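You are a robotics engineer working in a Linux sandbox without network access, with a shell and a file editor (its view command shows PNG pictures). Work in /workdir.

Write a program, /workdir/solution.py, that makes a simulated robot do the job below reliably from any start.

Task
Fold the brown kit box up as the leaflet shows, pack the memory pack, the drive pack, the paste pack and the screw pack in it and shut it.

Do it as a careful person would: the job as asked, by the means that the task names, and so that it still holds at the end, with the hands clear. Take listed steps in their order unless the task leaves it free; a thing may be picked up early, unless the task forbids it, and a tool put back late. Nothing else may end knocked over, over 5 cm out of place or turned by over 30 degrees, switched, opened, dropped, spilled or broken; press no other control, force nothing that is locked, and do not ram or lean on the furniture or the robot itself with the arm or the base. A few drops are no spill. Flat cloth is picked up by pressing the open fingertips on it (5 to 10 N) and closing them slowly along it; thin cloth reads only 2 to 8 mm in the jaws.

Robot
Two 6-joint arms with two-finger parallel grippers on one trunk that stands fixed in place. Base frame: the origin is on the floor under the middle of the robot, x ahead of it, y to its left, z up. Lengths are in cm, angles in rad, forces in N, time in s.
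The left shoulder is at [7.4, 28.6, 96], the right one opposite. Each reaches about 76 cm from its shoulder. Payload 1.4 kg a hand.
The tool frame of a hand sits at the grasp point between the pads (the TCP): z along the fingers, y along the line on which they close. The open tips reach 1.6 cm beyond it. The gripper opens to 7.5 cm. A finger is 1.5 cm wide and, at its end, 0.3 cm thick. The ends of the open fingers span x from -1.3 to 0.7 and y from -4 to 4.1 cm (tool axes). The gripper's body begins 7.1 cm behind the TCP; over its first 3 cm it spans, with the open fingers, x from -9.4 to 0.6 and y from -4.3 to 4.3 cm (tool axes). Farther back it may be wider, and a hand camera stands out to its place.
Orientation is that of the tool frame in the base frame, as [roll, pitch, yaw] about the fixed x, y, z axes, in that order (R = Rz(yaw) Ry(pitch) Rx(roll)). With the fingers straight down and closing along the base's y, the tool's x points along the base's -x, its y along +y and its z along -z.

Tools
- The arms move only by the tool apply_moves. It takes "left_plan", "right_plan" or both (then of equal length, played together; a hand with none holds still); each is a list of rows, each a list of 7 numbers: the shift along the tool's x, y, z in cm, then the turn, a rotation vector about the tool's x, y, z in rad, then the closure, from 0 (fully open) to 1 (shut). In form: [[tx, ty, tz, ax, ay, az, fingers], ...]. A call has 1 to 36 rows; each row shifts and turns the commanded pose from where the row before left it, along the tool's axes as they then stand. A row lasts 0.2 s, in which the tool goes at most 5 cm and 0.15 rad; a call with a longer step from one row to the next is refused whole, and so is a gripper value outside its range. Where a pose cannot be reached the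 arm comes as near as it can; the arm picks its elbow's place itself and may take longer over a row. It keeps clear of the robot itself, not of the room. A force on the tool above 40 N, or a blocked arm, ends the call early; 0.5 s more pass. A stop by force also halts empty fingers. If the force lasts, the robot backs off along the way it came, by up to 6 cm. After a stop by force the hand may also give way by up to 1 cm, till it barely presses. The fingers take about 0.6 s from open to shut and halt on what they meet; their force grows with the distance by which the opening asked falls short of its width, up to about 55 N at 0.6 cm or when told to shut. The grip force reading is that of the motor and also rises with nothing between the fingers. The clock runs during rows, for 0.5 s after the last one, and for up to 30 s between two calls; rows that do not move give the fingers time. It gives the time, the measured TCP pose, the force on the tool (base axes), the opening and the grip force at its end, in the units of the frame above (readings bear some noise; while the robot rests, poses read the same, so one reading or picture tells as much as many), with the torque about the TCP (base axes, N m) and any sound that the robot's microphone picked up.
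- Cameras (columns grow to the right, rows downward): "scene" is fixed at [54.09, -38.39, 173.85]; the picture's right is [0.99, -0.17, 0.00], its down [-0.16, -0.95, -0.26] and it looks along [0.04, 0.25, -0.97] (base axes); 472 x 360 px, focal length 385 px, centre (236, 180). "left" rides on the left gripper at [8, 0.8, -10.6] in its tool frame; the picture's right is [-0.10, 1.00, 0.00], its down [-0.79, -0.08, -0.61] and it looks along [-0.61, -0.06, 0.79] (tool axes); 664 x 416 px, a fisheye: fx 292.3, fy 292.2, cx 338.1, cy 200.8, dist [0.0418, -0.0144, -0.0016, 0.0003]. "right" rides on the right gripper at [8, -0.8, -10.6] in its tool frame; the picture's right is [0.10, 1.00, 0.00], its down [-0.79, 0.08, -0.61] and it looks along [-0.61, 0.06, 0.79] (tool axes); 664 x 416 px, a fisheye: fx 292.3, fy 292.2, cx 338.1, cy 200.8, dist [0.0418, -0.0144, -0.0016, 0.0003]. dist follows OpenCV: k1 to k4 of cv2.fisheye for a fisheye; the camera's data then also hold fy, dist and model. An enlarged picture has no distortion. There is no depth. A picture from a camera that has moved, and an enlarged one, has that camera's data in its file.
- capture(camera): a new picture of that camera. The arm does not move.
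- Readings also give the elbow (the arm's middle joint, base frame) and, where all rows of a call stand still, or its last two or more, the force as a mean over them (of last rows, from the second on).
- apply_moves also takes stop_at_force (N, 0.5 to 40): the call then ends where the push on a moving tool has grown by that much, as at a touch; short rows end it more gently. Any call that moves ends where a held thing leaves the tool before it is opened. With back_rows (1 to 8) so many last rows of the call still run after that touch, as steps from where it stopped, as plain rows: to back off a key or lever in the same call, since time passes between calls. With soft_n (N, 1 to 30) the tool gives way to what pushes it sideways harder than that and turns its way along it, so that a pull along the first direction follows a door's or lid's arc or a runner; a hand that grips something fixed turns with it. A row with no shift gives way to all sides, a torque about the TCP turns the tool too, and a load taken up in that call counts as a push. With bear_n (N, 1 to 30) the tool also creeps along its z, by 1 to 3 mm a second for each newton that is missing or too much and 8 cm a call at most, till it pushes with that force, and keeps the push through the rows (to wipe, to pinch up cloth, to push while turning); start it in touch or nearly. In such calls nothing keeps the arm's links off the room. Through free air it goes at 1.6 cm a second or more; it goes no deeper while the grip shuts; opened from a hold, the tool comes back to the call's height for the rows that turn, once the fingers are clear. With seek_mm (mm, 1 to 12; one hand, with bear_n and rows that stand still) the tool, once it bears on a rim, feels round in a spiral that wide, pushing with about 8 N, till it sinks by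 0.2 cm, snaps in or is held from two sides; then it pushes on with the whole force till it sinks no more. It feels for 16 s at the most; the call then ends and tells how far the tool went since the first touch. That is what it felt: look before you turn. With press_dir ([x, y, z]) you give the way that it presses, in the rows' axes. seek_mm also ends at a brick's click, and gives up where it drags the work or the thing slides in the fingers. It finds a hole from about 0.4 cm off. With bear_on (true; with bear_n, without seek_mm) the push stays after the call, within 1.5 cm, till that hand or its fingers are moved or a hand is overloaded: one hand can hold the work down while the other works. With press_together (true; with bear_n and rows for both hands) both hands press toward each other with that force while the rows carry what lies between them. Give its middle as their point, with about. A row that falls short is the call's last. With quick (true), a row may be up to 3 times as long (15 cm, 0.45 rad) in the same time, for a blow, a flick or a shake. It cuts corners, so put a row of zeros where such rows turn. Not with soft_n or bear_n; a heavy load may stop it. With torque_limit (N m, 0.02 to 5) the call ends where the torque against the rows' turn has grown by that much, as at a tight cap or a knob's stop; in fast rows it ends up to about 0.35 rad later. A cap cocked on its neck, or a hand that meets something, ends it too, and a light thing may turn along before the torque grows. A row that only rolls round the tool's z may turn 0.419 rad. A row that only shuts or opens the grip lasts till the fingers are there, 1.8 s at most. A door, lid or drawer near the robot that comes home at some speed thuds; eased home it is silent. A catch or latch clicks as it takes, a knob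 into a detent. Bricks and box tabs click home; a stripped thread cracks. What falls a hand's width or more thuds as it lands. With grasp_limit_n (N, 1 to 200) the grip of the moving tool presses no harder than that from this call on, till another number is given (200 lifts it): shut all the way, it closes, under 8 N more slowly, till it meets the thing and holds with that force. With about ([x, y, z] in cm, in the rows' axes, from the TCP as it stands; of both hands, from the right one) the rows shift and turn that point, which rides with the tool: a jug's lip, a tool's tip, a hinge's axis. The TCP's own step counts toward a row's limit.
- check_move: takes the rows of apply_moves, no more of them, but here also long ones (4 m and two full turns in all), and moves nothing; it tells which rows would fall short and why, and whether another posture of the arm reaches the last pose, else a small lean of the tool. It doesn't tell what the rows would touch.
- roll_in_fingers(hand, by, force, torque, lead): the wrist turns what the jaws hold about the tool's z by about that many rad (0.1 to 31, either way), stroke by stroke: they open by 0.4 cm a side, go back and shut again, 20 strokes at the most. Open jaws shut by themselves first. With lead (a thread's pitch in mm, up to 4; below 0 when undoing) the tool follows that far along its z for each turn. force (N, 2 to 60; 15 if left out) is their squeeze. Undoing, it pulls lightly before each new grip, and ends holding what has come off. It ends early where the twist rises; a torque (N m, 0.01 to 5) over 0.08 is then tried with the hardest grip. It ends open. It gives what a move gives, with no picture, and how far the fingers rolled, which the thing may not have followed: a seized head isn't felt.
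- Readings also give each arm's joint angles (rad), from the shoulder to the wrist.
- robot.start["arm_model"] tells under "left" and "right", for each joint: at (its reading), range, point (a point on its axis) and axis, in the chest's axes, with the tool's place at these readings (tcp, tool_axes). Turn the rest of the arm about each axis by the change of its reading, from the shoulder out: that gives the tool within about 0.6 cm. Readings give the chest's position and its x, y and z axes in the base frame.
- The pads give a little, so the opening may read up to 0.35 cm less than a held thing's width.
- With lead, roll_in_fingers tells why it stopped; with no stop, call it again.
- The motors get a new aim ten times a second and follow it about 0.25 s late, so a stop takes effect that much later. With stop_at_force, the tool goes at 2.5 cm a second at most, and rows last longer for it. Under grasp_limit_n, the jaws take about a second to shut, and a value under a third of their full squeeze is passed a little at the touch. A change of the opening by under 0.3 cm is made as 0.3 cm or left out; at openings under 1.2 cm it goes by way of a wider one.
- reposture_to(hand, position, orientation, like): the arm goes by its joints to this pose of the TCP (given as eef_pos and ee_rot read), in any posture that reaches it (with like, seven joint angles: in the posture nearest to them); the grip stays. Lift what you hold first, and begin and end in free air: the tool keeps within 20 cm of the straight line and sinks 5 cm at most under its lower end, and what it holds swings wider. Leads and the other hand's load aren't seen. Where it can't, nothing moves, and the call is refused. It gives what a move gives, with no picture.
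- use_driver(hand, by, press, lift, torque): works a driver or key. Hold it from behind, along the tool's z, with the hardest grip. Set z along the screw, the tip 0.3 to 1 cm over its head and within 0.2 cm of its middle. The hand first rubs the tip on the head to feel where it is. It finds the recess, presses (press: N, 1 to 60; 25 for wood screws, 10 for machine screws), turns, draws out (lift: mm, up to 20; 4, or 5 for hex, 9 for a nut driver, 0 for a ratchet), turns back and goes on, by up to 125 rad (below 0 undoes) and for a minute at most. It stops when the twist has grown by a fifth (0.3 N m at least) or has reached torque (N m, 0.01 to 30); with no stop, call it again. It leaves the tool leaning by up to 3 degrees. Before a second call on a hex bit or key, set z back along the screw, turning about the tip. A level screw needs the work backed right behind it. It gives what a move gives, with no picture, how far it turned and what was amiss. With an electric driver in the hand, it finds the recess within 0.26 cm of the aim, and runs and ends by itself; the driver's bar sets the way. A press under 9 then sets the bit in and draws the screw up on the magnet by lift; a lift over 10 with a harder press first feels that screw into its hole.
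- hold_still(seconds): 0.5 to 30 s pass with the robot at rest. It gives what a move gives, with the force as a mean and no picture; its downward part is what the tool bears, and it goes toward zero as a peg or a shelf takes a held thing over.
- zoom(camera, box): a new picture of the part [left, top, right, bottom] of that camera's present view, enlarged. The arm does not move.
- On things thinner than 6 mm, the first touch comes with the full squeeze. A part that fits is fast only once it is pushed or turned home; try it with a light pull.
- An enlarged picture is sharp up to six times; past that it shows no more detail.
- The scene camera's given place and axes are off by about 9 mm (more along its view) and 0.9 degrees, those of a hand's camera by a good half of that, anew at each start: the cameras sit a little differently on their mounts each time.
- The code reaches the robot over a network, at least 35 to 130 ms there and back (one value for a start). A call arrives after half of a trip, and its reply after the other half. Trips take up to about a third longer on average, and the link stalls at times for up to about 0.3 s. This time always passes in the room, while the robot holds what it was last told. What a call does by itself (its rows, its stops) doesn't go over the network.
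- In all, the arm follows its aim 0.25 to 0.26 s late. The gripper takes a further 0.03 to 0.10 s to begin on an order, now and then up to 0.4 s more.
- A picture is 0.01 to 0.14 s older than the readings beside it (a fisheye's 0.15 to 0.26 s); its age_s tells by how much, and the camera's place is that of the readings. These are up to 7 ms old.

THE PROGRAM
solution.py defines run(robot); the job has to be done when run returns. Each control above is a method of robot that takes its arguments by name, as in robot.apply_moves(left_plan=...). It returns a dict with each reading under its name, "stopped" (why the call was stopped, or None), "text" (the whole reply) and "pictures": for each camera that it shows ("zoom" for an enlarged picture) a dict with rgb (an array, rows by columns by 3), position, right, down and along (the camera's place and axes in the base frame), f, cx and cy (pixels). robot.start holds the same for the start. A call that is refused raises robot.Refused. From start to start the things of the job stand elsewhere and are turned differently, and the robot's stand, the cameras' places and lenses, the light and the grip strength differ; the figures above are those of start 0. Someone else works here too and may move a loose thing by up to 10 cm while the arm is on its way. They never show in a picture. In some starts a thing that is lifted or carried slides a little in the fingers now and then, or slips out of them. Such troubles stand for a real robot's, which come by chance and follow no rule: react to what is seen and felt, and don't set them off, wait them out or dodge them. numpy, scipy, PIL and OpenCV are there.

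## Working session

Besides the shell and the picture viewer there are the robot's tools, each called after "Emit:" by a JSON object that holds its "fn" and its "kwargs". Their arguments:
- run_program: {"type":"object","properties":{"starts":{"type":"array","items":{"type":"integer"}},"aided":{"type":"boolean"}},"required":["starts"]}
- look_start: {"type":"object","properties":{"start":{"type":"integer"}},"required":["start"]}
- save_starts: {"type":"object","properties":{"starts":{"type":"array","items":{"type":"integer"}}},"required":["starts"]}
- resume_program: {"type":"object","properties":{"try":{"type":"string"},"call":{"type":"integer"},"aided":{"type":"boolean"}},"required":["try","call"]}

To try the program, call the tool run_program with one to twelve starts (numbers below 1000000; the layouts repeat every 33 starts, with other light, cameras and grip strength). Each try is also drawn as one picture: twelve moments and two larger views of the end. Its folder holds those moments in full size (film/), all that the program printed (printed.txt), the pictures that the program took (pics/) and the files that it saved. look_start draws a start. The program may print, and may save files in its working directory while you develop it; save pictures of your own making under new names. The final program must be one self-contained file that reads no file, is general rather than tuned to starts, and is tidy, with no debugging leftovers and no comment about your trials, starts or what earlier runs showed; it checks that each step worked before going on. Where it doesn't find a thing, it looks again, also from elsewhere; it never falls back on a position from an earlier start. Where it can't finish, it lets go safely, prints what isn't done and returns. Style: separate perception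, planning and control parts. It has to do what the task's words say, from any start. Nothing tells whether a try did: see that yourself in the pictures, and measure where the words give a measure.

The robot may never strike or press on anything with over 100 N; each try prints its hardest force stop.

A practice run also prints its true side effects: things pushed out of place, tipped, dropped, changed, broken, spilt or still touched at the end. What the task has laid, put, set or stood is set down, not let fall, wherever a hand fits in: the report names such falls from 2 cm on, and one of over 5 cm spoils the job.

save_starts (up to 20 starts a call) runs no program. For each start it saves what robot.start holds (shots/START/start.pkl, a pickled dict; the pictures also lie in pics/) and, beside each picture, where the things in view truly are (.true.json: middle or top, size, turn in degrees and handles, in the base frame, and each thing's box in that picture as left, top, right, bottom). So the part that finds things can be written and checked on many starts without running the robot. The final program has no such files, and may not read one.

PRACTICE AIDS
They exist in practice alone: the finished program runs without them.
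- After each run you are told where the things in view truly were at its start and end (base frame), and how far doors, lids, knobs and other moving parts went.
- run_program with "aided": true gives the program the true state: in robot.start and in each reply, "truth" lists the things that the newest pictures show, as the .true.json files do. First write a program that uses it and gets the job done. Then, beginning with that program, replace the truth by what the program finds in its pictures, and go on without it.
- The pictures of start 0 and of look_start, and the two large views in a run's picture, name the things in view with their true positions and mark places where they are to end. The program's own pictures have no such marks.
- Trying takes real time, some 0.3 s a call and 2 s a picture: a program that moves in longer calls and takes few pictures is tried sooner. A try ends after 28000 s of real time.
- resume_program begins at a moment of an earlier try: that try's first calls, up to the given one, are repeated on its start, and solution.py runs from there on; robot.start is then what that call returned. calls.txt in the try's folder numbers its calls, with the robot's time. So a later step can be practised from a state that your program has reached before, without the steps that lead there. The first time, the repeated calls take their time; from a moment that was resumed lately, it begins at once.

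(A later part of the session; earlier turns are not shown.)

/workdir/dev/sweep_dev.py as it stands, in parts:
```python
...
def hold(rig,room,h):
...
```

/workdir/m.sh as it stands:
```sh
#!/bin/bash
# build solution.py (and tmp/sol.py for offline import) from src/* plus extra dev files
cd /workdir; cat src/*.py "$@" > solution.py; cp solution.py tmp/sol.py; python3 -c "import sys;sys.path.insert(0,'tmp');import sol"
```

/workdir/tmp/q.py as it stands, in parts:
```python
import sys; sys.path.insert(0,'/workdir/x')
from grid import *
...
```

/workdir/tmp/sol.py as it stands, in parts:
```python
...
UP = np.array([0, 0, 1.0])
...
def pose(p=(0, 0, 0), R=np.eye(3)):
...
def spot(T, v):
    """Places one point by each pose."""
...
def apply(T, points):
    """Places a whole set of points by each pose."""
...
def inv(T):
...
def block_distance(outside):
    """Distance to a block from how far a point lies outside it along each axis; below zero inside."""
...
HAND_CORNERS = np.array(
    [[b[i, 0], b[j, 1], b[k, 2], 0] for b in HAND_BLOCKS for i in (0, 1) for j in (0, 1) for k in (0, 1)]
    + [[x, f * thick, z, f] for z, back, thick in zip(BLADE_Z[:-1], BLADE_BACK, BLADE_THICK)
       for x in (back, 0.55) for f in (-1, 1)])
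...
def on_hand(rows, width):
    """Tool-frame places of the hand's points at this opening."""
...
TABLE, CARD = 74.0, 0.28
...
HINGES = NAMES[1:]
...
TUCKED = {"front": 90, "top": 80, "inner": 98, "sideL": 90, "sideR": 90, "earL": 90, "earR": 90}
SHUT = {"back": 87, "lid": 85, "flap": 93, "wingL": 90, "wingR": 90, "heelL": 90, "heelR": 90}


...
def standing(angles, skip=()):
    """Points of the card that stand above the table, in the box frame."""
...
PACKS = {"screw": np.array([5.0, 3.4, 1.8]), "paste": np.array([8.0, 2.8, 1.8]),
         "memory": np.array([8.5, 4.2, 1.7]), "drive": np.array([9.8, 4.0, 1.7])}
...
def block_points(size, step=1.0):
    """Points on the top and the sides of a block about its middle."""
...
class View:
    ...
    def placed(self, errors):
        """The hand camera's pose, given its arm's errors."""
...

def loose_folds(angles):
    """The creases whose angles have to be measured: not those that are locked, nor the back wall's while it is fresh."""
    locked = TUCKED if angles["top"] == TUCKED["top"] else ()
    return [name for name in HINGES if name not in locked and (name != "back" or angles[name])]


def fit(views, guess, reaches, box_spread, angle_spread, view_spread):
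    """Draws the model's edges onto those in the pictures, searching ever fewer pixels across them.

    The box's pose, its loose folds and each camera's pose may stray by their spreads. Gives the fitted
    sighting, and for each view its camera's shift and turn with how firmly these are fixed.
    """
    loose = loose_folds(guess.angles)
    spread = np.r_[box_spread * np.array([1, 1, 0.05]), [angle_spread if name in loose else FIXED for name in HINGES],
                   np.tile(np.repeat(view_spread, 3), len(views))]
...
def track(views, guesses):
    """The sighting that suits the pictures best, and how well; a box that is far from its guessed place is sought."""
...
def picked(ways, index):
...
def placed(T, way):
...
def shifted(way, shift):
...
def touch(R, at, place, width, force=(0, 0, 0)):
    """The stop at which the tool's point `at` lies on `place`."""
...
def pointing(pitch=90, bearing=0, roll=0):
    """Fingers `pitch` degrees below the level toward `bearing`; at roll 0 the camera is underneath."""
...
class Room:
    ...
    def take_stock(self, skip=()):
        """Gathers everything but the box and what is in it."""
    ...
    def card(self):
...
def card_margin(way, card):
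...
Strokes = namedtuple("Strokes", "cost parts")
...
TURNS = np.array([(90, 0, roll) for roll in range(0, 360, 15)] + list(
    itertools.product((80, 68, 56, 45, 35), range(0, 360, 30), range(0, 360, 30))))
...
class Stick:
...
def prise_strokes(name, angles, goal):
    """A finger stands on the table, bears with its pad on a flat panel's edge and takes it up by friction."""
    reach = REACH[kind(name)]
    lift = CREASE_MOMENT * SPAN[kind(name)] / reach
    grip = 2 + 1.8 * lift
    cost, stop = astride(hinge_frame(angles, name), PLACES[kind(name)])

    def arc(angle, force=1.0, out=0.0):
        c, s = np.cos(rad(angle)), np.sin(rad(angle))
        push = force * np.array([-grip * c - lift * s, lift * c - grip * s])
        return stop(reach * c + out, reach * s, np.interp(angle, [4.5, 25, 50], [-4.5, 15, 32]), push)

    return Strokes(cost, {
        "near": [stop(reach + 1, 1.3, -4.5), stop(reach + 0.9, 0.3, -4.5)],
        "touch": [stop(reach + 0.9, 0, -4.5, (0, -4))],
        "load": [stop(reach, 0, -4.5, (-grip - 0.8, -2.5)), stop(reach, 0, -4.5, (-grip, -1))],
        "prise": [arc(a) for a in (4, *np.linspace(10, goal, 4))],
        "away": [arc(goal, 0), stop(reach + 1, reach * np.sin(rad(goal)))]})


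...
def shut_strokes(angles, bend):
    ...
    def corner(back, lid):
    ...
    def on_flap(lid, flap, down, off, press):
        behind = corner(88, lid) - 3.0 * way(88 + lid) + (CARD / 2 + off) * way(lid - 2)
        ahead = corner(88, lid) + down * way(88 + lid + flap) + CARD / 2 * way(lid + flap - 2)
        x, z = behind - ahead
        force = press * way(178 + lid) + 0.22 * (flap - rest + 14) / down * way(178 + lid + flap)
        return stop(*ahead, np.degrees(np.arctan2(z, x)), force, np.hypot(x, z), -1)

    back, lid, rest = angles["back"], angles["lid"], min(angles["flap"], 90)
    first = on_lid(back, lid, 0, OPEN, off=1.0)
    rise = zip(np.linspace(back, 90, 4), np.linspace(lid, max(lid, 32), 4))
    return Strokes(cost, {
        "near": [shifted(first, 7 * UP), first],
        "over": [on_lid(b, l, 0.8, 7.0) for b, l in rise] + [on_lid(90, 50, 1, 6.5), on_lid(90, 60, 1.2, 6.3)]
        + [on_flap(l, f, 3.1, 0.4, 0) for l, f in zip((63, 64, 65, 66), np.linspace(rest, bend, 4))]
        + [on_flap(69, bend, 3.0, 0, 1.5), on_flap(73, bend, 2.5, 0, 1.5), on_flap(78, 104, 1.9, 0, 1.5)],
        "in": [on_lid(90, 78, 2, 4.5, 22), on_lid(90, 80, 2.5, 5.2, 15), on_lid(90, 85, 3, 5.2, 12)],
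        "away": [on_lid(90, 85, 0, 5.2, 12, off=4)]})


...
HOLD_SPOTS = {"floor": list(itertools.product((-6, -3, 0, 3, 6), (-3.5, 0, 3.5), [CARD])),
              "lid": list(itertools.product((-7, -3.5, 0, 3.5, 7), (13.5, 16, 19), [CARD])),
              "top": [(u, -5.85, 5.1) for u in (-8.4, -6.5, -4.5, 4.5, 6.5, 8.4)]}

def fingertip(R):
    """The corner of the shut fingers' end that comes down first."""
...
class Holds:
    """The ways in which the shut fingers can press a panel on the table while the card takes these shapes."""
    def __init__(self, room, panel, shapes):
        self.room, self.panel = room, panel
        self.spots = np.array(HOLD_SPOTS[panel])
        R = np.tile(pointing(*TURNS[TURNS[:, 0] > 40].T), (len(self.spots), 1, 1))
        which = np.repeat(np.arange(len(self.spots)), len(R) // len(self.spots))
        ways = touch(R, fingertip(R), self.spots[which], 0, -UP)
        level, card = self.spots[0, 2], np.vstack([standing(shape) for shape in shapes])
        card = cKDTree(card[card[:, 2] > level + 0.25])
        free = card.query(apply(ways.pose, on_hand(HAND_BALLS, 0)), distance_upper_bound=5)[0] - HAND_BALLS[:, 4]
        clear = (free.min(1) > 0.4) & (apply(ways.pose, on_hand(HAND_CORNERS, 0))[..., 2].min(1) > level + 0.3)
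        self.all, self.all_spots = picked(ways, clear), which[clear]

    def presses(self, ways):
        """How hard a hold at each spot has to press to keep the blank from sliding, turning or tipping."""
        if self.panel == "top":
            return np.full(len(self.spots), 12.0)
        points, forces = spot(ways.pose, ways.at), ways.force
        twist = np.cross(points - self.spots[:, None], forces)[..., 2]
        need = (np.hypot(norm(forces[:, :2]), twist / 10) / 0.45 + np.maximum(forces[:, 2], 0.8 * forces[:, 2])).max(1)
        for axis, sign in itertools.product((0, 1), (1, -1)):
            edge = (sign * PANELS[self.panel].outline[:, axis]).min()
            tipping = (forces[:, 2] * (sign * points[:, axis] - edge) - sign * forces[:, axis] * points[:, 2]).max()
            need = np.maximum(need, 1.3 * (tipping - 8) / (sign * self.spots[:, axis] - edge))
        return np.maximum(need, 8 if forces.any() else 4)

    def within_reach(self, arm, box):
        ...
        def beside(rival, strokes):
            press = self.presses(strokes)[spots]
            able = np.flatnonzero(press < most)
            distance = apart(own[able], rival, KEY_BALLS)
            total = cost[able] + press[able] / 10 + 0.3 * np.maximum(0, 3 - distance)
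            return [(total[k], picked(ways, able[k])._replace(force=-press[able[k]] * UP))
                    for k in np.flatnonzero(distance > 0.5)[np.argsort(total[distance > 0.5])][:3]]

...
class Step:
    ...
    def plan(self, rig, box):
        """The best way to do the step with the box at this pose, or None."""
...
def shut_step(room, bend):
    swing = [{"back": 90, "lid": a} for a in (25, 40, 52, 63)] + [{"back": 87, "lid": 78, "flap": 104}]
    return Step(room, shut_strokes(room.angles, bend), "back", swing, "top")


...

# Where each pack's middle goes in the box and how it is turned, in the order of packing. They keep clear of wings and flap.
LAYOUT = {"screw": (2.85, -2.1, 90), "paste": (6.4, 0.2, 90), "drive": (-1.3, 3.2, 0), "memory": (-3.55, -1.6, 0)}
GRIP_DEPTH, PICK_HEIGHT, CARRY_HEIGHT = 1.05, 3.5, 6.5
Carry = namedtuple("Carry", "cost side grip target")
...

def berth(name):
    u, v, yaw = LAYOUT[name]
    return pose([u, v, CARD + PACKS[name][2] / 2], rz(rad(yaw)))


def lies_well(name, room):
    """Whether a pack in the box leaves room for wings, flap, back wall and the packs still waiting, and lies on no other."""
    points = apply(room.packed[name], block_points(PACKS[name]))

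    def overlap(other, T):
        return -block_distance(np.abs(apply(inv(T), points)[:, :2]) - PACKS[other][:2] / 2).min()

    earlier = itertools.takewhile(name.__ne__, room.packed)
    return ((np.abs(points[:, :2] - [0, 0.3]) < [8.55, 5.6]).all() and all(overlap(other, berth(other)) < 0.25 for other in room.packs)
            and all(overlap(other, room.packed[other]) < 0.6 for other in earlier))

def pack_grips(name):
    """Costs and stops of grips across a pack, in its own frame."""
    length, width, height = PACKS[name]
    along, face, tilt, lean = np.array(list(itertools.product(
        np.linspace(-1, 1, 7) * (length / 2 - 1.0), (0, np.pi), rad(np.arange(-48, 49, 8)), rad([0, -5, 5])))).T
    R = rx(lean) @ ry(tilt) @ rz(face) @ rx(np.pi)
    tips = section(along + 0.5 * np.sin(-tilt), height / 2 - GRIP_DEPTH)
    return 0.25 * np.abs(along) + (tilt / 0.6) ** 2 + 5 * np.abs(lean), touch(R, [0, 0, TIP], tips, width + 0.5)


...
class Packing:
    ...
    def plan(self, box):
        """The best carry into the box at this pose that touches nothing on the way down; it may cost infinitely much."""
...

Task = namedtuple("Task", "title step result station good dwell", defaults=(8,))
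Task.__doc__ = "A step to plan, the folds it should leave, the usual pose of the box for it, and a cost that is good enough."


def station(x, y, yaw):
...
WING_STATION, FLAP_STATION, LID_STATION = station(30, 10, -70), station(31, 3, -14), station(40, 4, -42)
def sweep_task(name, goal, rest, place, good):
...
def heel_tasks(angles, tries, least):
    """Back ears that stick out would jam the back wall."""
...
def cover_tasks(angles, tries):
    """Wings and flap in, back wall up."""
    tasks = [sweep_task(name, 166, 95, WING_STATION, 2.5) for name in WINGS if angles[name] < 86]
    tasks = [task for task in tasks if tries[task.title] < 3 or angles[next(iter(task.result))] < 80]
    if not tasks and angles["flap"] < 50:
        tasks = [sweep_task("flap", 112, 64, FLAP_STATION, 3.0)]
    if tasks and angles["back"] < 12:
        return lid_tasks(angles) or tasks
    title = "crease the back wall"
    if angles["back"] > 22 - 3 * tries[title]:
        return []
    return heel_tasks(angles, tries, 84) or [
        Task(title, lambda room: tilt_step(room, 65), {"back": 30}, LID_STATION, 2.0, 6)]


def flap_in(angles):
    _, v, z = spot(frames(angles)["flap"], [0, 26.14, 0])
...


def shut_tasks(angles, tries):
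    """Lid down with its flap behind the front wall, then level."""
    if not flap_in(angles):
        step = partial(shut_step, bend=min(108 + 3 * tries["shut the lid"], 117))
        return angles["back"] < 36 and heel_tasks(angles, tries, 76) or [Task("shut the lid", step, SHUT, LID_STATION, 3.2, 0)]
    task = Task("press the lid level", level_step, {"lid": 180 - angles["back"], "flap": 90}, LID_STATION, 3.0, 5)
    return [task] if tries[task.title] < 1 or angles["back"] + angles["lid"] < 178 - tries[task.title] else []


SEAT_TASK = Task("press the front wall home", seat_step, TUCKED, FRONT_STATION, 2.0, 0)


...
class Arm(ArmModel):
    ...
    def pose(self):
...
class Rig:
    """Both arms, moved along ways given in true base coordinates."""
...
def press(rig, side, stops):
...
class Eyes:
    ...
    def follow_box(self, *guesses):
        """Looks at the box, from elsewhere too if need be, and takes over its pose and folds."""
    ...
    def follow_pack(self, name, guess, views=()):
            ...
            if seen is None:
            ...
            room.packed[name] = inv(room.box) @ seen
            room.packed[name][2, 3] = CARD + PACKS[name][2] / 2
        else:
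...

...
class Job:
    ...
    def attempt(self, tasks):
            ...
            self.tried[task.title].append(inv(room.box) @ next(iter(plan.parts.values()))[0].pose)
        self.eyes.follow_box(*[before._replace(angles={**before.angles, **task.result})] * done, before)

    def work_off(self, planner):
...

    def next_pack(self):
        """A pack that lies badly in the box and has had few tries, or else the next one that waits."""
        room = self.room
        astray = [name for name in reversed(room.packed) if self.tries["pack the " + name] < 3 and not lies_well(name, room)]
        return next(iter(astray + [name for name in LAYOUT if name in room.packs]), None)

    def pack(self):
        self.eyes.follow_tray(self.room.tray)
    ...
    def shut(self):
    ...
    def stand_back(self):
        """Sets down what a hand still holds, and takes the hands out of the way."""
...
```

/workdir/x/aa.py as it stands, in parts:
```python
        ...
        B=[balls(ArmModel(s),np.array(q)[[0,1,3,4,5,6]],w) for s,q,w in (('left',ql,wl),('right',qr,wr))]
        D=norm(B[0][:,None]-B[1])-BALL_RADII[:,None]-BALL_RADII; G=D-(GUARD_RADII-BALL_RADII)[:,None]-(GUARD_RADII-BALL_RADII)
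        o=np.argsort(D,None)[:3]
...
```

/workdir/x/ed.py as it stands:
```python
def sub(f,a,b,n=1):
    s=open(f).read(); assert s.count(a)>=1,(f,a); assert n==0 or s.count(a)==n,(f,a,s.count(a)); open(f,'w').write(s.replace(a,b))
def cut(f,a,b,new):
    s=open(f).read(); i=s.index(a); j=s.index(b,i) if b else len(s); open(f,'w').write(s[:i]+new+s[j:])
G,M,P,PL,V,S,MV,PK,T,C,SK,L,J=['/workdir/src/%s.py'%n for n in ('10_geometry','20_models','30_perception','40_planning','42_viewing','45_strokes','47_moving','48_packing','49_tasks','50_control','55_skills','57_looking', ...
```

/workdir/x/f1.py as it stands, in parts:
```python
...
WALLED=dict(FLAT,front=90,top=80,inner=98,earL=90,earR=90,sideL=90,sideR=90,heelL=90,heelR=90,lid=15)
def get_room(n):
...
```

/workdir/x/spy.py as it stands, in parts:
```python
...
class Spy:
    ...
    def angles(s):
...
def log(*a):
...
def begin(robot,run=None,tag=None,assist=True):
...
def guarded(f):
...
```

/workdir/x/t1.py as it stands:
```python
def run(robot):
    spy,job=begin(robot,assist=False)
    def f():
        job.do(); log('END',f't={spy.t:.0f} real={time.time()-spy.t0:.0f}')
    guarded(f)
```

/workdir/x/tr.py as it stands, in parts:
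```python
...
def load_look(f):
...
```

```bash
cd /workdir; cat > /tmp/e1.py <<'E'
import sys; sys.path.insert(0,'/workdir/x')
from ed import *
sub(M,'''SHUT = {"back": 87, "lid": 85, "flap": 93, "wingL": 90, "wingR": 90, "heelL": 90, "heelR": 90}
''','''SHUT = {"back": 87, "lid": 87, "flap": 92, "wingL": 90, "wingR": 90, "heelL": 90, "heelR": 90}
SPRUNG = {"back": 47, "lid": 48}


def lid_down(angles):
    """A lid stays this low only with its flap behind the front wall."""
    return angles["back"] > 75 and angles["back"] + angles["lid"] > 163
''')
cut(P,'def loose_folds','def fit(','''def loose_folds(angles):
    """The creases whose angles have to be measured: not those locked or hidden, nor the back wall's while it is fresh."""
    if lid_down(angles):
        return ["back", "lid"]
    locked = TUCKED if angles["top"] == TUCKED["top"] else ()
    return [name for name in HINGES if name not in locked and (name != "back" or angles[name])]


''')
sub(T,'''Task = namedtuple("Task", "title step result station good dwell", defaults=(8,))
Task.__doc__ = "A step to plan, the folds it should leave, the usual pose of the box for it, and a cost that is good enough."
''','''Task = namedtuple("Task", "title step result station good dwell mishaps", defaults=(8, ()))
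Task.__doc__ = """A step to plan, the folds it should leave, the usual pose of the box for it, a cost that is good enough,
how long to keep the card bent, and the folds that a failure may leave."""
''')
cut(T,'def flap_in','SEAT_TASK =','''def shut_tasks(angles, tries):
    """Lid down with its flap behind the front wall, then level."""
    if not lid_down(angles):
        step = partial(shut_step, bend=min(110 + 3 * tries["shut the lid"], 119))
        return angles["back"] < 36 and heel_tasks(angles, tries, 76) or [
            Task("shut the lid", step, SHUT, LID_STATION, 2.8, 0, [SPRUNG])]
    task = Task("press the lid level", level_step, {"lid": 180 - angles["back"]}, LID_STATION, 3.0, 5)
    return [task] if angles["back"] + angles["lid"] < (np.inf, 172, 170, 0)[tries[task.title]] else []


''')
sub(J,'''        self.eyes.follow_box(*[before._replace(angles={**before.angles, **task.result})] * done, before)
''','''        self.eyes.follow_box(*[before._replace(angles={**before.angles, **folds}) for folds in [task.result, *task.mishaps] * done], before)
''')
E
python3 /tmp/e1.py; ./m.sh x/spy.py x/t1.py; cat > x/g2.py <<'E'
from tr import *
from multiprocessing import Pool
def one(f):
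    views,G,found,t=load_look(f)
    if max(g.angles['back'] for g in G)<60 and t.angles['back']<40: return None
    G=[g._replace(angles={**g.angles,**{k:v for k,v in SHUT.items() if k not in('back','lid')}}) if lid_down(g.angles) else g for g in G]
    if len(G)==2 and G[0].angles['back']==87: G=[G[0]._replace(angles={**G[0].angles,**SHUT}),G[1]._replace(angles={**G[1].angles,**SPRUNG}),G[1]]
    s,r=track(views,G)
    return '%s:%s %.2f t %.0f/%.0f/%.0f e %.0f/%.0f/%.0f'%(f.split('start')[1].split('/')[0],f[-8:-4],s,*[x.angles[k] for x in (t,r) for k in('back','lid','flap')])
fs=[f for s in (1,13,20,6,30,25) for f in sorted(glob.glob('/workdir/runs/067_start%d/look_*.pkl'%s))[-9:]]
with Pool(2) as p: print(' | '.join(o for o in p.map(one,fs) if o))
E
cd x; time OPENBLAS_NUM_THREADS=1 timeout 550 python3 g2.py
```

```text
1:0992 0.49 t 86/84/92 e 86/85/92 | 1:1010 0.49 t 88/95/85 e 87/87/92 | 1:1033 0.50 t 88/95/85 e 87/91/92 | 1:1047 0.48 t 88/96/84 e 89/89/92 | 1:1061 0.51 t 88/96/84 e 86/92/92 | 1:1099 0.51 t 88/96/84 e 87/91/92 | 1:1144 0.51 t 88/96/84 e 87/91/92 | 1:1195 0.50 t 88/95/84 e 89/85/92 | 13:0946 0.50 t 87/88/91 e 89/86/92 | 13:0967 0.49 t 87/93/87 e 89/86/92 | 13:0988 0.46 t 87/93/87 e 89/88/92 | 13:1026 0.50 t 87/92/87 e 89/88/92 | 13:1047 0.49 t 87/92/87 e 90/87/92 | 13:1068 0.49 t 87/92/87 e 90/87/92 | 13:1089 0.48 t 87/92/87 e 90/87/92 | 20:0841 0.48 t 87/88/91 e 87/88/92 | 20:0862 0.45 t 87/88/91 e 86/88/92 | 20:0883 0.44 t 87/88/91 e 88/87/92 | 20:0904 0.44 t 87/88/91 e 88/87/92 | 20:0925 0.44 t 87/88/91 e 88/87/92 | 20:0946 0.43 t 87/88/91 e 88/87/92 | 6:1020 0.50 t 87/93/86 e 86/91/92 | 6:1042 0.49 t 87/93/86 e 86/91/92 | 6:1064 0.47 t 87/93/86 e 86/91/92 | 6:1105 0.48 t 87/93/87 e 86/92/92 | 6:1147 0.47 t 87/93/86 e 86/91/92 | 6:1161 0.49 t 88/96/84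 e 87/91/92 | 6:1213 0.47 t 88/96/84 e 86/91/92 | 6:1223 0.50 t 88/96/84 e 86/92/92 | 6:1237 0.49 t 88/96/84 e 86/91/92 | 30:0825 0.51 t 86/83/93 e 86/84/92 | 30:0844 0.50 t 86/83/93 e 85/85/92 | 25:0928 0.22 t 46/43/59 e 29/69/25 | 25:0933 0.43 t 46/43/59 e 46/42/63 | 25:0979 0.45 t 51/50/48 e 51/50/53 | 25:1017 0.40 t 50/50/47 e 52/49/52 | 25:1033 0.43 t 50/50/47 e 52/48/51 | 25:1066 0.43 t 51/50/59 e 51/50/57 | 25:1082 0.45 t 50/50/59 e 52/48/62 | 25:1123 0.37 t 51/51/-0 e 64/33/23 | 25:1158 0.40 t 51/51/-6 e 53/48/3
real	0m10.506s
user	0m15.585s
sys	0m0.633s
```

```bash
cd /workdir/x; cat > g1.py <<'E'
from f1 import *
import sol
room=get_room(0); rig=Rig(R); room.packs={}; room.take_stock(skip=['tray'])
room.angles=dict(WALLED,wingL=94,wingR=94,flap=66,back=30)
def holds(u,shapes,least,pitch):
    sol.HOLD_SPOTS['top']=[(s*u,-5.85,5.1) for s in(-1,1)]
    h=Holds(room,'top',[room.angles]); R=np.tile(pointing(*TURNS[TURNS[:,0]>pitch].T),(2,1,1)); which=np.repeat([0,1],len(R)//2)
    ways=touch(R,fingertip(R),h.spots[which],0,-UP); card=np.vstack([standing({**room.angles,**s}) for s in shapes]); card=card[card[:,2]>5.4]
    clear=(card_margin(ways,card)>least)&(apply(ways.pose,on_hand(HAND_CORNERS,0))[...,2].min(1)>5.3)
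    h.all,h.all_spots=picked(ways,clear),which[clear]; return h
shapes=[{"back": 90, "lid": a} for a in (25, 40, 52, 63)]+[{"back":86,"lid":70,"flap":95},{"back":87,"lid":78,"flap":95}]
def row(a):
    u,least,pitch=a
    st=shut_step(room,110); st.holds=holds(u,shapes,least,pitch)
    def one(x,y,a):
        b=station(x,y,a); p=st.plan(rig,b)
        return '%3.1f(%+.0f)'%(p.cost-.35*(u-4.5),np.sign(spot(inv(b)@p.hold[-1].pose,p.hold[-1].at)[0])*spot(inv(b)@p.parts['in'][0].pose,p.parts['in'][0].at)[0]) if p else '   .   '
    return str(a)+' n=%d '%len(st.holds.all_spots)+' | '.join(' '.join(one(x,y,a) for x,y in ((36,6),(40,6),(40,14),(44,6))) for a in(-56,-42,-21))
with Pool(2) as p: print('\n'.join(p.map(row,[(u,l,pt) for u in(8.4,7.4,6.5,5) for l,pt in((.3,40),(.3,30),(.6,30))])))
E
time OPENBLAS_NUM_THREADS=1 timeout 550 python3 g1.py
```

```text
(8.4, 0.3, 40) n=154 2.5(-4) 2.3(-4) 2.1(-4) 2.8(-4) | 2.7(-2) 2.0(-4) 2.1(-4) 2.8(-4) | 4.2(+0) 2.8(-4) 3.0(-4) 3.3(-4)
(8.4, 0.3, 30) n=184 2.0(-2) 2.3(-4) 2.1(-4) 2.8(-4) | 2.5(-2) 2.0(-4) 2.1(-4) 2.6(-4) | 3.1(-4) 2.3(-4) 2.3(-4) 2.8(-4)
(8.4, 0.6, 30) n=94 2.0(-2) 2.3(-4) 2.1(-4) 2.8(-4) | 2.5(-2) 2.0(-4) 2.1(-4) 2.6(-4) | 3.1(-4) 2.3(-4) 2.3(-4) 2.8(-4)
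(7.4, 0.3, 40) n=16 2.7(-4) 2.5(-4) 2.4(-4) 3.0(-4) | 3.3(-2) 2.3(-4) 2.4(-4) 2.8(-4) |    .    3.7(-4) 3.8(-4) 4.0(-4)
(7.4, 0.3, 30) n=36 2.6(-4) 2.5(-4) 2.3(-4) 3.0(-4) | 2.8(-2) 2.1(-4) 2.1(-4) 2.7(-4) | 3.4(-4) 2.6(-4) 2.6(-4) 2.9(-4)
(7.4, 0.6, 30) n=4 3.1(-4) 2.7(-4) 2.8(-4) 3.2(-4) | 3.7(-2) 2.6(-4) 2.7(-4) 2.7(-4) | 3.4(-4) 2.6(-4) 2.6(-4) 2.9(-4)
(6.5, 0.3, 40) n=0    .       .       .       .    |    .       .       .       .    |    .       .       .       .   
(6.5, 0.3, 30) n=6    .       .       .       .    |    .       .       .       .    |    .       .       .       .   
(6.5, 0.6, 30) n=0    .       .       .       .    |    .       .       .       .    |    .       .       .       .   
(5, 0.3, 40) n=0    .       .       .       .    |    .       .       .       .    |    .       .       .       .   
(5, 0.3, 30) n=4    .       .       .       .    |    .       .       .       .    |    .       .       .       .   
(5, 0.6, 30) n=0    .       .       .       .    |    .       .       .       .    |    .       .       .       .   
real	0m11.728s
user	0m18.207s
sys	0m2.876s
```

```bash
cd /workdir; cat > /tmp/e2.py <<'E'
import sys; sys.path.insert(0,'/workdir/x')
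from ed import *
sub(S,'''"top": [(u, -5.85, 5.1) for u in (-8.4, -6.5, -4.5, 4.5, 6.5, 8.4)]}''','''"top": [(-8.3, -5.85, 5.1), (8.3, -5.85, 5.1)]}
TOP_PRESS = 14.0''')
sub(S,'''        ways = touch(R, fingertip(R), self.spots[which], 0, -UP)
''','''        # A push on a corner of the walls slants inward, or the box would turn about that corner.
        slant = (panel == "top") * np.outer(self.spots[which, 0], [-0.036, 0, 0])
        ways = touch(R, fingertip(R), self.spots[which], 0, slant - UP)
''')
sub(S,'''            return np.full(len(self.spots), 12.0)
        points, forces = spot(ways.pose, ways.at), ways.force
''','''            return np.full(len(self.spots), TOP_PRESS)
        points, forces = spot(ways.pose, ways.at), ways.force
''')
sub(S,'''        if self.panel == "top":
            cost += 0.35 * (np.abs(self.spots[self.all_spots[found], 0]) - 4.5)
''','')
sub(S,'''picked(ways, able[k])._replace(force=-press[able[k]] * UP))''','''picked(ways, able[k])._replace(force=press[able[k]] * ways.force[able[k]]))''')
sub(S,''' + [{"back": 87, "lid": 78, "flap": 104}]''','')
sub(S,'''    return Strokes(cost, {
        "near": [shifted(first, 7 * UP), first],''','''    return Strokes(cost + 0.1 * np.abs(first.pose[:, 0, 3]), {
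        "near": [shifted(first, 7 * UP), first],''')
E
python3 /tmp/e2.py; ./m.sh x/spy.py x/t1.py; cd x; cat > g1.py <<'E'
from f1 import *
import sol
room=get_room(0); rig=Rig(R); room.packs={}; room.take_stock(skip=['tray'])
room.angles=dict(WALLED,wingL=94,wingR=94,flap=66,back=30)
shapes=[{"back":86,"lid":70,"flap":95},{"back":87,"lid":78,"flap":95},{"back":87,"lid":83,"flap":93}]
card=np.vstack([standing({**room.angles,**s}) for s in shapes]); card=card[card[:,2]>5.4]
st=shut_step(room,110); print(len(st.holds.all_spots))
def row(a):
    def one(x,y,a):
        b=station(x,y,a); p=st.plan(rig,b)
        return '%3.1f(%+.0f,%.1f)'%(p.cost,np.sign(spot(inv(b)@p.hold[-1].pose,p.hold[-1].at)[0])*spot(inv(b)@p.parts['in'][0].pose,p.parts['in'][0].at)[0],card_margin(placed(inv(b),p.hold[-1]),card)) if p else '     .     '
    return str(a)+' '+' | '.join(' '.join(one(x,y,a) for y in (0,7,14)) for x in(35,40,45))
with Pool(2) as p: print('\n'.join(p.map(row,(-70,-56,-42,-28,-14))))
E
time OPENBLAS_NUM_THREADS=1 timeout 550 python3 g1.py; sed -i 's/G=D-(GUARD_RADII-BALL_RADII)\[:,None\]-(GUARD_RADII-BALL_RADII)/G=norm(B[0][:,None]-B[1])-GUARD/' aa.py; python3 aa.py 067
```

```text
102
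-70 3.3(-4,0.6) 3.4(-4,0.6) 3.4(-4,0.6) | 4.2(-4,0.4) 3.5(-4,0.6) 3.3(-4,0.6) |      .           .           .     
-56 3.6(-2,0.6) 3.6(-2,0.6) 3.6(-2,0.6) | 3.1(-4,0.6) 2.9(-2,0.6) 2.8(-4,0.6) | 4.2(-4,0.6) 3.8(-4,0.6) 3.7(-4,0.6)
-42 3.5(+0,0.6) 3.4(+0,0.6) 4.0(-0,0.6) | 2.7(-4,0.6) 2.6(-4,0.6) 2.7(-4,0.6) | 3.5(-4,0.4) 3.4(-4,0.4) 3.5(-4,0.4)
-28      .      3.6(-0,0.6) 4.3(-4,0.6) | 3.2(-4,0.3) 3.4(-4,0.4) 3.4(-4,0.4) | 3.5(-4,0.4) 3.5(-4,0.4) 3.9(-4,0.4)
-14      .           .           .      |      .      4.5(-4,0.4)      .      |      .           .           .     
067_start30 780 guard 0.3 [(11, 36, 4.9), (11, 35, 5.1), (14, 36, 5.7)] 7.42 0.0 short by 1.2 cm and 0.07 rad)
067_start7 351 guard -0.3 [(0, 26, 3.4), (1, 26, 3.9), (2, 28, 4.3)] 7.49 0.0 short by 1.9 cm and 0.035 rad)
067_start7 375 guard 3.4 [(3, 31, 8.0), (1, 28, 8.1), (3, 30, 8.1)] 7.49 0.0 short by 2.1 cm and 0.017 rad)
real	0m1.290s
user	0m1.549s
sys	0m0.098s
```

```bash
cd /workdir; cat > /tmp/e3.py <<'E'
import sys; sys.path.insert(0,'/workdir/x')
from ed import *
sub(S,'TOP_PRESS = 14.0','TOP_PRESS = 12.0')
sub(S,'''np.linspace(rest, bend, 4))]
        + [on_flap(69, bend, 3.0, 0, 1.5), on_flap(73, bend, 2.5, 0, 1.5), on_flap(78, 104, 1.9, 0, 1.5)],''','''np.linspace(rest, bend - 10, 4))]
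        + [on_flap(69, bend - 5, 3.0, 0, 1.5), on_flap(73, bend, 2.5, 0, 1.5), on_flap(78, bend - 3, 1.9, 0, 1.5)],''')
sub(S,'''0.22 * (flap - rest + 14) / down''','''0.22 * min(flap - rest + 14, 55) / down''')
sub(T,'min(110 + 3 * tries["shut the lid"], 119)','min(115 + 3 * tries["shut the lid"], 124)')
sub(T,'''if not tasks and angles["flap"] < 50:
        tasks = [sweep_task("flap", 112, 64, FLAP_STATION, 3.0)]''','''flap = sweep_task("flap", 113, 66, FLAP_STATION, 3.0)
    if not tasks and angles["flap"] < 59 - 3 * tries[flap.title]:
        tasks = [flap]''')
# two layers
cut(PK,'# Where each pack','GRIP_DEPTH','''# Where each pack's underside goes, in the order of packing. Two layers keep them well clear of wings and flap.
LAYOUT = {"memory": (0, -1.7, CARD), "drive": (0, 3.3, CARD), "paste": (0, 3.0, CARD + 1.7), "screw": (0, -1.2, CARD + 1.7)}
''')
cut(PK,'def berth(name)','def pack_grips','''def berth(name):
    return pose(LAYOUT[name] + PACKS[name][2] / 2 * UP)


def lies_well(name, room):
    """Whether a pack in the box leaves room for wings, flap and back wall, and for the other pack of its layer."""
    points = apply(room.packed[name], block_points(PACKS[name]))
    mate, = (other for other in LAYOUT if other != name and LAYOUT[other][2] == LAYOUT[name][2])
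    beside = apply(inv(room.packed.get(mate, berth(mate))), points)
    overlap = -block_distance(np.abs(beside[:, :2]) - PACKS[mate][:2] / 2).min()
    return (np.abs(points[:, :2] - [0, 0.6]) < [7.6, 5.4]).all() and overlap < (0.4 if mate in room.packed else -0.2)


''')
sub(L,'room.packed[name][2, 3] = CARD + PACKS[name][2] / 2','room.packed[name][2, 3] = berth(name)[2, 3]')
cut(J,'    def next_pack','    def pack(self)','''    def next_pack(self):
        """The last pack if it lies badly in the box and has had few tries, or else the next one that waits."""
        room = self.room
        astray = [name for name in list(room.packed)[-1:] if self.tries["pack the " + name] < 3 and not lies_well(name, room)]
        return next(iter(astray + [name for name in LAYOUT if name in room.packs]), None)

''')
E
python3 /tmp/e3.py; grep -B1 "TASK shut" runs/067_start25/log.txt | head -2; cat > x/t2.py <<'E'
def run(robot):
    spy,job=begin(robot,'067_start25',856,assist=False)
    def f():
        job.shut(); job.stand_back(); log('END',f't={spy.t:.0f} real={time.time()-spy.t0:.0f}')
    guarded(f)
E
./m.sh x/spy.py x/t2.py; sed -n 854,857p runs/067_start25/calls.txt | cut -c1-100
```

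```text
 look856 0.44 d -0.2,0.2,-0.2 [38.3,3.4,-42] front=90 top=81 inner=98 back=29 lid=18 flap=59 sideL=89 earL=90 heelL=89 wingL=90 sideR=90 earR=90 heelR=86 wingR=86 | ERR 
TASK shut the lid left cost 1.9 z 0.2,0.0,-1.0 hold 8.4,-5.9,-10.0 t=1498 real=2006
854 1497.9 s hold_still
855 1498.0 s capture
856 1498.1 s capture
857 1500.5 s apply_moves
```

Emit:
{"fn": "resume_program", "kwargs": {"try": "067_start25", "call": 856, "aided": true}}

```text
start 25: the program crashed; ended at 1498 s after 0 calls; force stops 0; side effects: none; picture: runs/068_start25/film.png
truly, at the start (base frame, cm): brown kit box middle [44.1, 6.3, 74.1], turned -32.0 degrees; memory pack middle [69.1, -14.9, 75.2], turned -120.0 degrees; brown kit box inside top [44.2, 6.4, 74.3], turned -32.0 degrees; drive pack middle [75.2, -18.4, 75.2], turned -120.0 degrees; paste pack middle [63.0, -11.4, 75.3], turned -120.0 degrees; screw pack middle [57.2, -8.1, 75.3], turned -120.0 degrees; brown kit box left side middle [34.2, 12.3, 74.1], turned to 0.0 degrees (shut 90.0, open 0.0); brown kit box left front ear middle [29.6, 4.9, 74.1], turned to -0.0 degrees (shut 90.0, open 0.0); brown kit box front wall middle [39.6, -1.0, 74.1], turned to -0.0 degrees (shut 90.0, open 0.0); brown kit box left back ear middle [38.7, 19.6, 74.1], turned to 0.0 degrees (shut 90.0, open 0.0); brown kit box wall top middle [38.1, -3.4, 74.1], turned to -0.0 degrees (shut 90.0, open 0.0); brown kit box inner wall middle [36.7, -5.7, 74.1], turned to -0.0 degrees (shut 90.0, open 0.0); brown kit box back wall middle [48.6, 13.6, 74.1], turned to -0.0 degrees (shut 90.0, open 0.0); brown kit box left lid wing middle [44.0, 26.2, 74.1], turned to 0.0 degrees (shut 90.0, open 0.0); brown kit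 box right side middle [53.9, 0.2, 74.1], turned to 0.0 degrees (shut 90.0, open 0.0); brown kit box right front ear middle [49.3, -7.2, 74.1], turned to -0.0 degrees (shut 90.0, open 0.0)
truly, at the end (base frame, cm): brown kit box middle [38.3, 3.4, 74.1], turned -42.0 degrees; memory pack middle [34.4, 4.8, 76.1], turned -41.0 degrees; brown kit box inside top [38.4, 3.6, 74.3], turned -42.0 degrees; drive pack middle [39.5, 6.9, 75.1], turned 137.0 degrees; paste pack middle [43.2, 0.2, 75.2], turned -133.0 degrees; screw pack middle [38.0, 0.6, 75.2], turned -133.0 degrees; brown kit box lid flap middle [49.9, 16.6, 86.6], turned to 58.6 degrees (shut 90.0, open 0.0); brown kit box left lid wing middle [40.4, 19.0, 82.0], turned to 89.8 degrees (shut 90.0, open 0.0); brown kit box lid middle [47.7, 14.1, 80.6], turned to 17.7 degrees (shut 90.0, open 0.0); brown kit box right lid wing middle [53.6, 7.4, 82.0], turned to 86.3 degrees (shut 90.0, open 0.0); brown kit box left back ear middle [37.3, 12.2, 76.6], turned to 88.9 degrees (shut 90.0, open 0.0); brown kit box wall top middle [34.4, -0.9, 79.0], turned to 81.0 degrees (shut 90.0, open 0.0); brown kit box back wall middle [43.7, 9.6, 75.3], turned to 29.2 degrees (shut 90.0, open 0.0); brown kit box right front ear middle [39.1, -5.1, 76.6], turned to 89.6 degrees (shut 90.0, open 0.0); brown kit box right back ear middle [47.1, 3.7, 76.6], turned to 86.1 degrees (shut 90.0, open 0.0); brown kit box left side middle [31.4, 9.5, 76.6], turned to 88.8 degrees (shut 90.0, open 0.0)
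truly, parts that move: brown kit box left side turns from 90 (shut) to 0 (open) degrees: 0 at the start, 0 to 143.9 on the way, 88.8 at the end; brown kit box left front ear turns from 90 (shut) to 0 (open) degrees: -0 at the start, -21.7 to 152 on the way, 89.6 at the end; brown kit box front wall turns from 90 (shut) to 0 (open) degrees: -0 at the start, -0.1 to 90.7 on the way, 89.5 at the end; brown kit box left back ear turns from 90 (shut) to 0 (open) degrees: 0 at the start, -21.7 to 154.8 on the way, 88.9 at the end; brown kit box wall top turns from 90 (shut) to 0 (open) degrees: -0 at the start, -0 to 89.8 on the way, 81 at the end; brown kit box inner wall turns from 90 (shut) to 0 (open) degrees: -0 at the start, -0 to 105.5 on the way, 98.1 at the end; brown kit box back wall turns from 90 (shut) to 0 (open) degrees: -0 at the start, -1.7 to 63.9 on the way, 29.2 at the end; brown kit box left lid wing turns from 90 (shut) to 0 (open) degrees: 0 at the start, 0 to 153.5 on the way, 89.8 at the end
Traceback (most recent call last):
  File "solution.py", line 2900, in run
    spy,job=begin(robot,'067_start25',856,assist=False)
            ~~~~~^^^^^^^^^^^^^^^^^^^^^^^^^^^^^^^^^^^^^^
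  File "solution.py", line 2864, in begin
    spy.n,A,truth,spy.gauge,room,scene,job.tries,h=pickle.load(open(f'/workdir/runs/{run}/state_{tag}.pkl','rb'))
                                                               ~~~~^^^^^^^^^^^^^^^^^^^^^^^^^^^^^^^^^^^^^^^^^^^^^
FileNotFoundError: [Errno 2] No such file or directory: '/workdir/runs/067_start25/state_856.pkl'
```

```bash
cd /workdir; ls runs/067_start25/ | grep -c pkl; ls runs/067_start25/state* | tail -12 | tr '\n' ' '; grep -n "# state" runs/067_start25/log.txt | tail -12 | tr '\n' ' '; grep -E "held|laid|set " runs/067_start25/log.txt | tail -4
```

```text
117
runs/067_start25/state_640.pkl runs/067_start25/state_692.pkl runs/067_start25/state_718.pkl runs/067_start25/state_737.pkl runs/067_start25/state_755.pkl runs/067_start25/state_776.pkl runs/067_start25/state_810.pkl runs/067_start25/state_842.pkl runs/067_start25/state_894.pkl runs/067_start25/state_90.pkl runs/067_start25/state_933.pkl runs/067_start25/state_979.pkl 355:# state 737 call 737 363:# state 755 call 755 371:# state 776 call 776 382:# state 810 call 810 393:# state 842 call 842 424:# state 894 call 894 433:# state 933 call 933 461:# state 979 call 979 491:# state 1017 call 1017 525:# state 1066 call 1066 556:# state 1123 call 1123 582:# state 1158 call 1158   set 4.12 m -0.0,0.0,1.1 f 0.6,0.3,-6.9 [31.3,4.6,-14] back=29
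  laid826 memory seen-true -0.4,-0.1,-1.0,0.6 true-guess -0.4,0.1,1.0,1.4 seen-guess 0.1,0.2,0.0,2.0 tilt 13
  !! 1728.1 1002 stopped in row 1 (left hand): the held thing left the tool; ']
  !! 1738.7 1009 stopped in row 6 (left hand): the held thing left the tool; ']
```

```bash
cd /workdir; sed -i 's/,856,/,842,/' x/t2.py; ./m.sh x/spy.py x/t2.py
```

```text
(no output)
```

Emit:
{"fn": "resume_program", "kwargs": {"try": "067_start25", "call": 842, "aided": true}}

```text
start 25: the program ran to its end; ended at 1586 s after 73 calls; force stops 0; side effects: none; picture: runs/069_start25/film.png
truly, at the start (base frame, cm): brown kit box middle [44.1, 6.3, 74.1], turned -32.0 degrees; memory pack middle [69.1, -14.9, 75.2], turned -120.0 degrees; brown kit box inside top [44.2, 6.4, 74.3], turned -32.0 degrees; drive pack middle [75.2, -18.4, 75.2], turned -120.0 degrees; paste pack middle [63.0, -11.4, 75.3], turned -120.0 degrees; screw pack middle [57.2, -8.1, 75.3], turned -120.0 degrees; brown kit box left side middle [34.2, 12.3, 74.1], turned to 0.0 degrees (shut 90.0, open 0.0); brown kit box left front ear middle [29.6, 4.9, 74.1], turned to -0.0 degrees (shut 90.0, open 0.0); brown kit box front wall middle [39.6, -1.0, 74.1], turned to -0.0 degrees (shut 90.0, open 0.0); brown kit box left back ear middle [38.7, 19.6, 74.1], turned to 0.0 degrees (shut 90.0, open 0.0); brown kit box wall top middle [38.1, -3.4, 74.1], turned to -0.0 degrees (shut 90.0, open 0.0); brown kit box inner wall middle [36.7, -5.7, 74.1], turned to -0.0 degrees (shut 90.0, open 0.0); brown kit box back wall middle [48.6, 13.6, 74.1], turned to -0.0 degrees (shut 90.0, open 0.0); brown kit box left lid wing middle [44.0, 26.2, 74.1], turned to 0.0 degrees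 (shut 90.0, open 0.0); brown kit box right side middle [53.9, 0.2, 74.1], turned to 0.0 degrees (shut 90.0, open 0.0); brown kit box right front ear middle [49.3, -7.2, 74.1], turned to -0.0 degrees (shut 90.0, open 0.0)
truly, at the end (base frame, cm): brown kit box middle [38.6, 3.1, 74.1], turned -43.0 degrees; brown kit box inside top [38.7, 3.3, 74.3], turned -43.0 degrees; drive pack middle [40.0, 6.6, 75.1], turned 136.0 degrees; paste pack middle [43.5, -0.2, 75.2], turned -135.0 degrees; brown kit box left lid wing middle [32.5, 9.4, 77.0], turned to 89.6 degrees (shut 90.0, open 0.0); brown kit box left side middle [31.9, 9.4, 76.6], turned to 89.6 degrees (shut 90.0, open 0.0); brown kit box back wall middle [42.8, 7.7, 76.6], turned to 87.5 degrees (shut 90.0, open 0.0); brown kit box lid middle [39.1, 3.7, 78.7], turned to 94.5 degrees (shut 90.0, open 0.0); brown kit box left front ear middle [30.0, 3.1, 76.6], turned to 89.6 degrees (shut 90.0, open 0.0); brown kit box wall top middle [34.6, -1.2, 79.0], turned to 81.0 degrees (shut 90.0, open 0.0); brown kit box front wall middle [34.4, -1.4, 76.6], turned to 89.5 degrees (shut 90.0, open 0.0); brown kit box inner wall middle [34.9, -0.9, 76.7], turned to 98.0 degrees (shut 90.0, open 0.0); brown kit box lid flap middle [35.2, -0.5, 76.6], turned to 85.2 degrees (shut 90.0, open 0.0); brown kit box right side middle [45.3, -3.1, 76.6], turned to 89.6 degrees (shut 90.0, open 0.0); brown kit box right lid wing middle [45.4, -2.5, 77.0], turned to 87.8 degrees (shut 90.0, open 0.0)
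truly, parts that move: brown kit box left side turns from 90 (shut) to 0 (open) degrees: 0 at the start, 0 to 143.9 on the way, 89.6 at the end; brown kit box left front ear turns from 90 (shut) to 0 (open) degrees: -0 at the start, -21.7 to 152 on the way, 89.6 at the end; brown kit box front wall turns from 90 (shut) to 0 (open) degrees: -0 at the start, -0.1 to 90.7 on the way, 89.5 at the end; brown kit box left back ear turns from 90 (shut) to 0 (open) degrees: 0 at the start, -21.7 to 154.8 on the way, 89.6 at the end; brown kit box wall top turns from 90 (shut) to 0 (open) degrees: -0 at the start, -0 to 89.8 on the way, 81 at the end; brown kit box inner wall turns from 90 (shut) to 0 (open) degrees: -0 at the start, -0 to 105.5 on the way, 98 at the end; brown kit box back wall turns from 90 (shut) to 0 (open) degrees: -0 at the start, -1.7 to 87.5 on the way, 87.5 at the end; brown kit box left lid wing turns from 90 (shut) to 0 (open) degrees: 0 at the start, 0 to 153.5 on the way, 89.6 at the end
```

```bash
cd /workdir; cat > sh.sh <<'E'
#!/bin/bash
# sh.sh RUN : log from the first shut on
sed -n '/TASK shut/,$p' /workdir/runs/$1*/log.txt | sed -E 's/front=(89|90) top=[0-9]+ inner=[0-9]+//; s/ (sideL|sideR|earL|earR|heelL|heelR|wingL|wingR)=[0-9]+//g; s/back=//; s/lid=//; s/flap=//; s/^  \. //' | cut -c1-120
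E
chmod +x sh.sh; ./sh.sh 069 | head -48
```

```text
TASK shut the lid left cost 2.5 z 0.2,0.0,-1.0 hold 8.3,-5.9,-12.0 t=1498 real=24
check860 60/127 d 0.1,-0.1,-0.2
hold m -0.2,-0.1,-0.4 f -3.1,-0.3,-11.1 [38.5,3.4,-42] 29 18 59
near m 0.1,-0.2,-0.1 f -0.1,0.1,0.1 [38.4,3.4,-42] 29 18 59
~ m -0.0,-0.1,0.1 f -0.1,-0.3,0.9 [38.4,3.4,-42] 29 18 59
~ m 0.2,0.1,-0.0 f -0.3,-0.7,1.1 [38.4,3.4,-42] 43 29 59
~ m 0.1,0.1,0.0 f -0.2,-0.8,0.4 [38.4,3.4,-42] 60 39 59
~ m 0.1,0.1,0.2 f -0.3,-0.8,-0.9 [38.4,3.4,-42] 73 52 59
~ m 0.0,0.1,-0.0 f -0.3,-0.8,-0.7 [38.4,3.4,-42] 86 54 59
~ m 0.1,-0.2,0.1 f -0.1,-0.4,-1.5 [38.4,3.4,-42] 91 58 59
~ m -0.0,0.1,-0.1 f 0.0,0.7,-0.9 [38.4,3.4,-42] 87 62 70
~ m -0.0,0.3,-0.3 f -0.3,1.1,-0.2 [38.4,3.4,-42] 83 68 81
~ m 0.0,0.4,0.2 f -0.4,1.9,-0.9 [38.5,3.4,-42] 83 68 92
~ m -0.2,0.5,0.1 f -0.1,0.6,-0.5 [38.8,3.5,-44] 83 68 102
~ m -0.1,-0.0,-0.1 f 0.0,0.5,-0.9 [38.8,3.5,-44] 85 74 102
~ m -0.1,-0.1,0.0 f 0.4,1.7,-1.6 [38.8,3.5,-45] 85 77 103
~ m 0.0,0.5,0.3 f 0.0,0.3,-2.5 [39.3,3.7,-48] 86 79 95
over m 0.0,0.5,0.3 f 0.0,0.3,-2.5 [39.3,3.7,-48] 86 79 95
  JUMP 885 apply_moves ['left_plan'] [39.3, 3.7, 74.1] -48.0 -> [38.6, 3.2, 74.1] -43.0
~ m -0.1,0.1,-0.2 f 0.2,-0.8,-2.0 [38.6,3.2,-43] 87 82 93
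~ m -0.1,-0.0,-0.2 f 0.1,-0.9,-2.0 [38.6,3.1,-43] 86 84 92
~ m -0.1,0.1,-0.2 f 0.2,-0.9,-1.5 [38.6,3.1,-43] 87 89 90
in m -0.1,0.1,-0.2 f 0.2,-0.9,-1.5 [38.6,3.1,-43] 87 89 90
away m -0.0,-0.1,-0.1 f 0.1,0.1,0.4 [38.6,3.1,-43] 87 89 90
through m -0.0,-0.1,-0.1 f 0.1,0.1,0.4 [38.6,3.1,-43] 87 89 90
 look893 0.44 d -0.2,0.0,-0.4 [38.6,3.1,-43]  87 89 90 | ERR 
# state 893 call 893
TASK press the lid level left cost 0.0 z 0.0,0.0,-1.0 None t=1549 real=99
check897 48/128 d 0.3,-0.1,-0.2
near m 0.1,0.1,-0.1 f 0.0,0.0,0.3 [38.6,3.1,-43] 89
~ m 0.1,0.1,-0.5 f -0.1,-0.1,-0.0 [38.6,3.1,-43] 92
~ m 0.1,0.0,-0.2 f -0.1,-0.1,-0.1 [38.6,3.1,-43] 92
~ m 0.1,0.1,-0.1 f -0.3,-0.1,0.1 [38.6,3.1,-43] 94
~ m 0.1,0.0,-0.2 f -0.5,-0.1,-0.1 [38.6,3.1,-43] 94
over m 0.1,0.0,-0.2 f -0.5,-0.1,-0.0 [38.6,3.1,-43] 94
away m -0.1,0.1,0.0 f -0.1,-0.2,0.0 [38.6,3.1,-43] 94
through m -0.1,0.1,0.0 f -0.1,-0.2,0.0 [38.6,3.1,-43] 94
 look913 0.44 d -0.2,0.0,-0.4 [38.6,3.1,-43]  88 94 85 | ERR lid-4 flap+7
END t=1586 real=140
```

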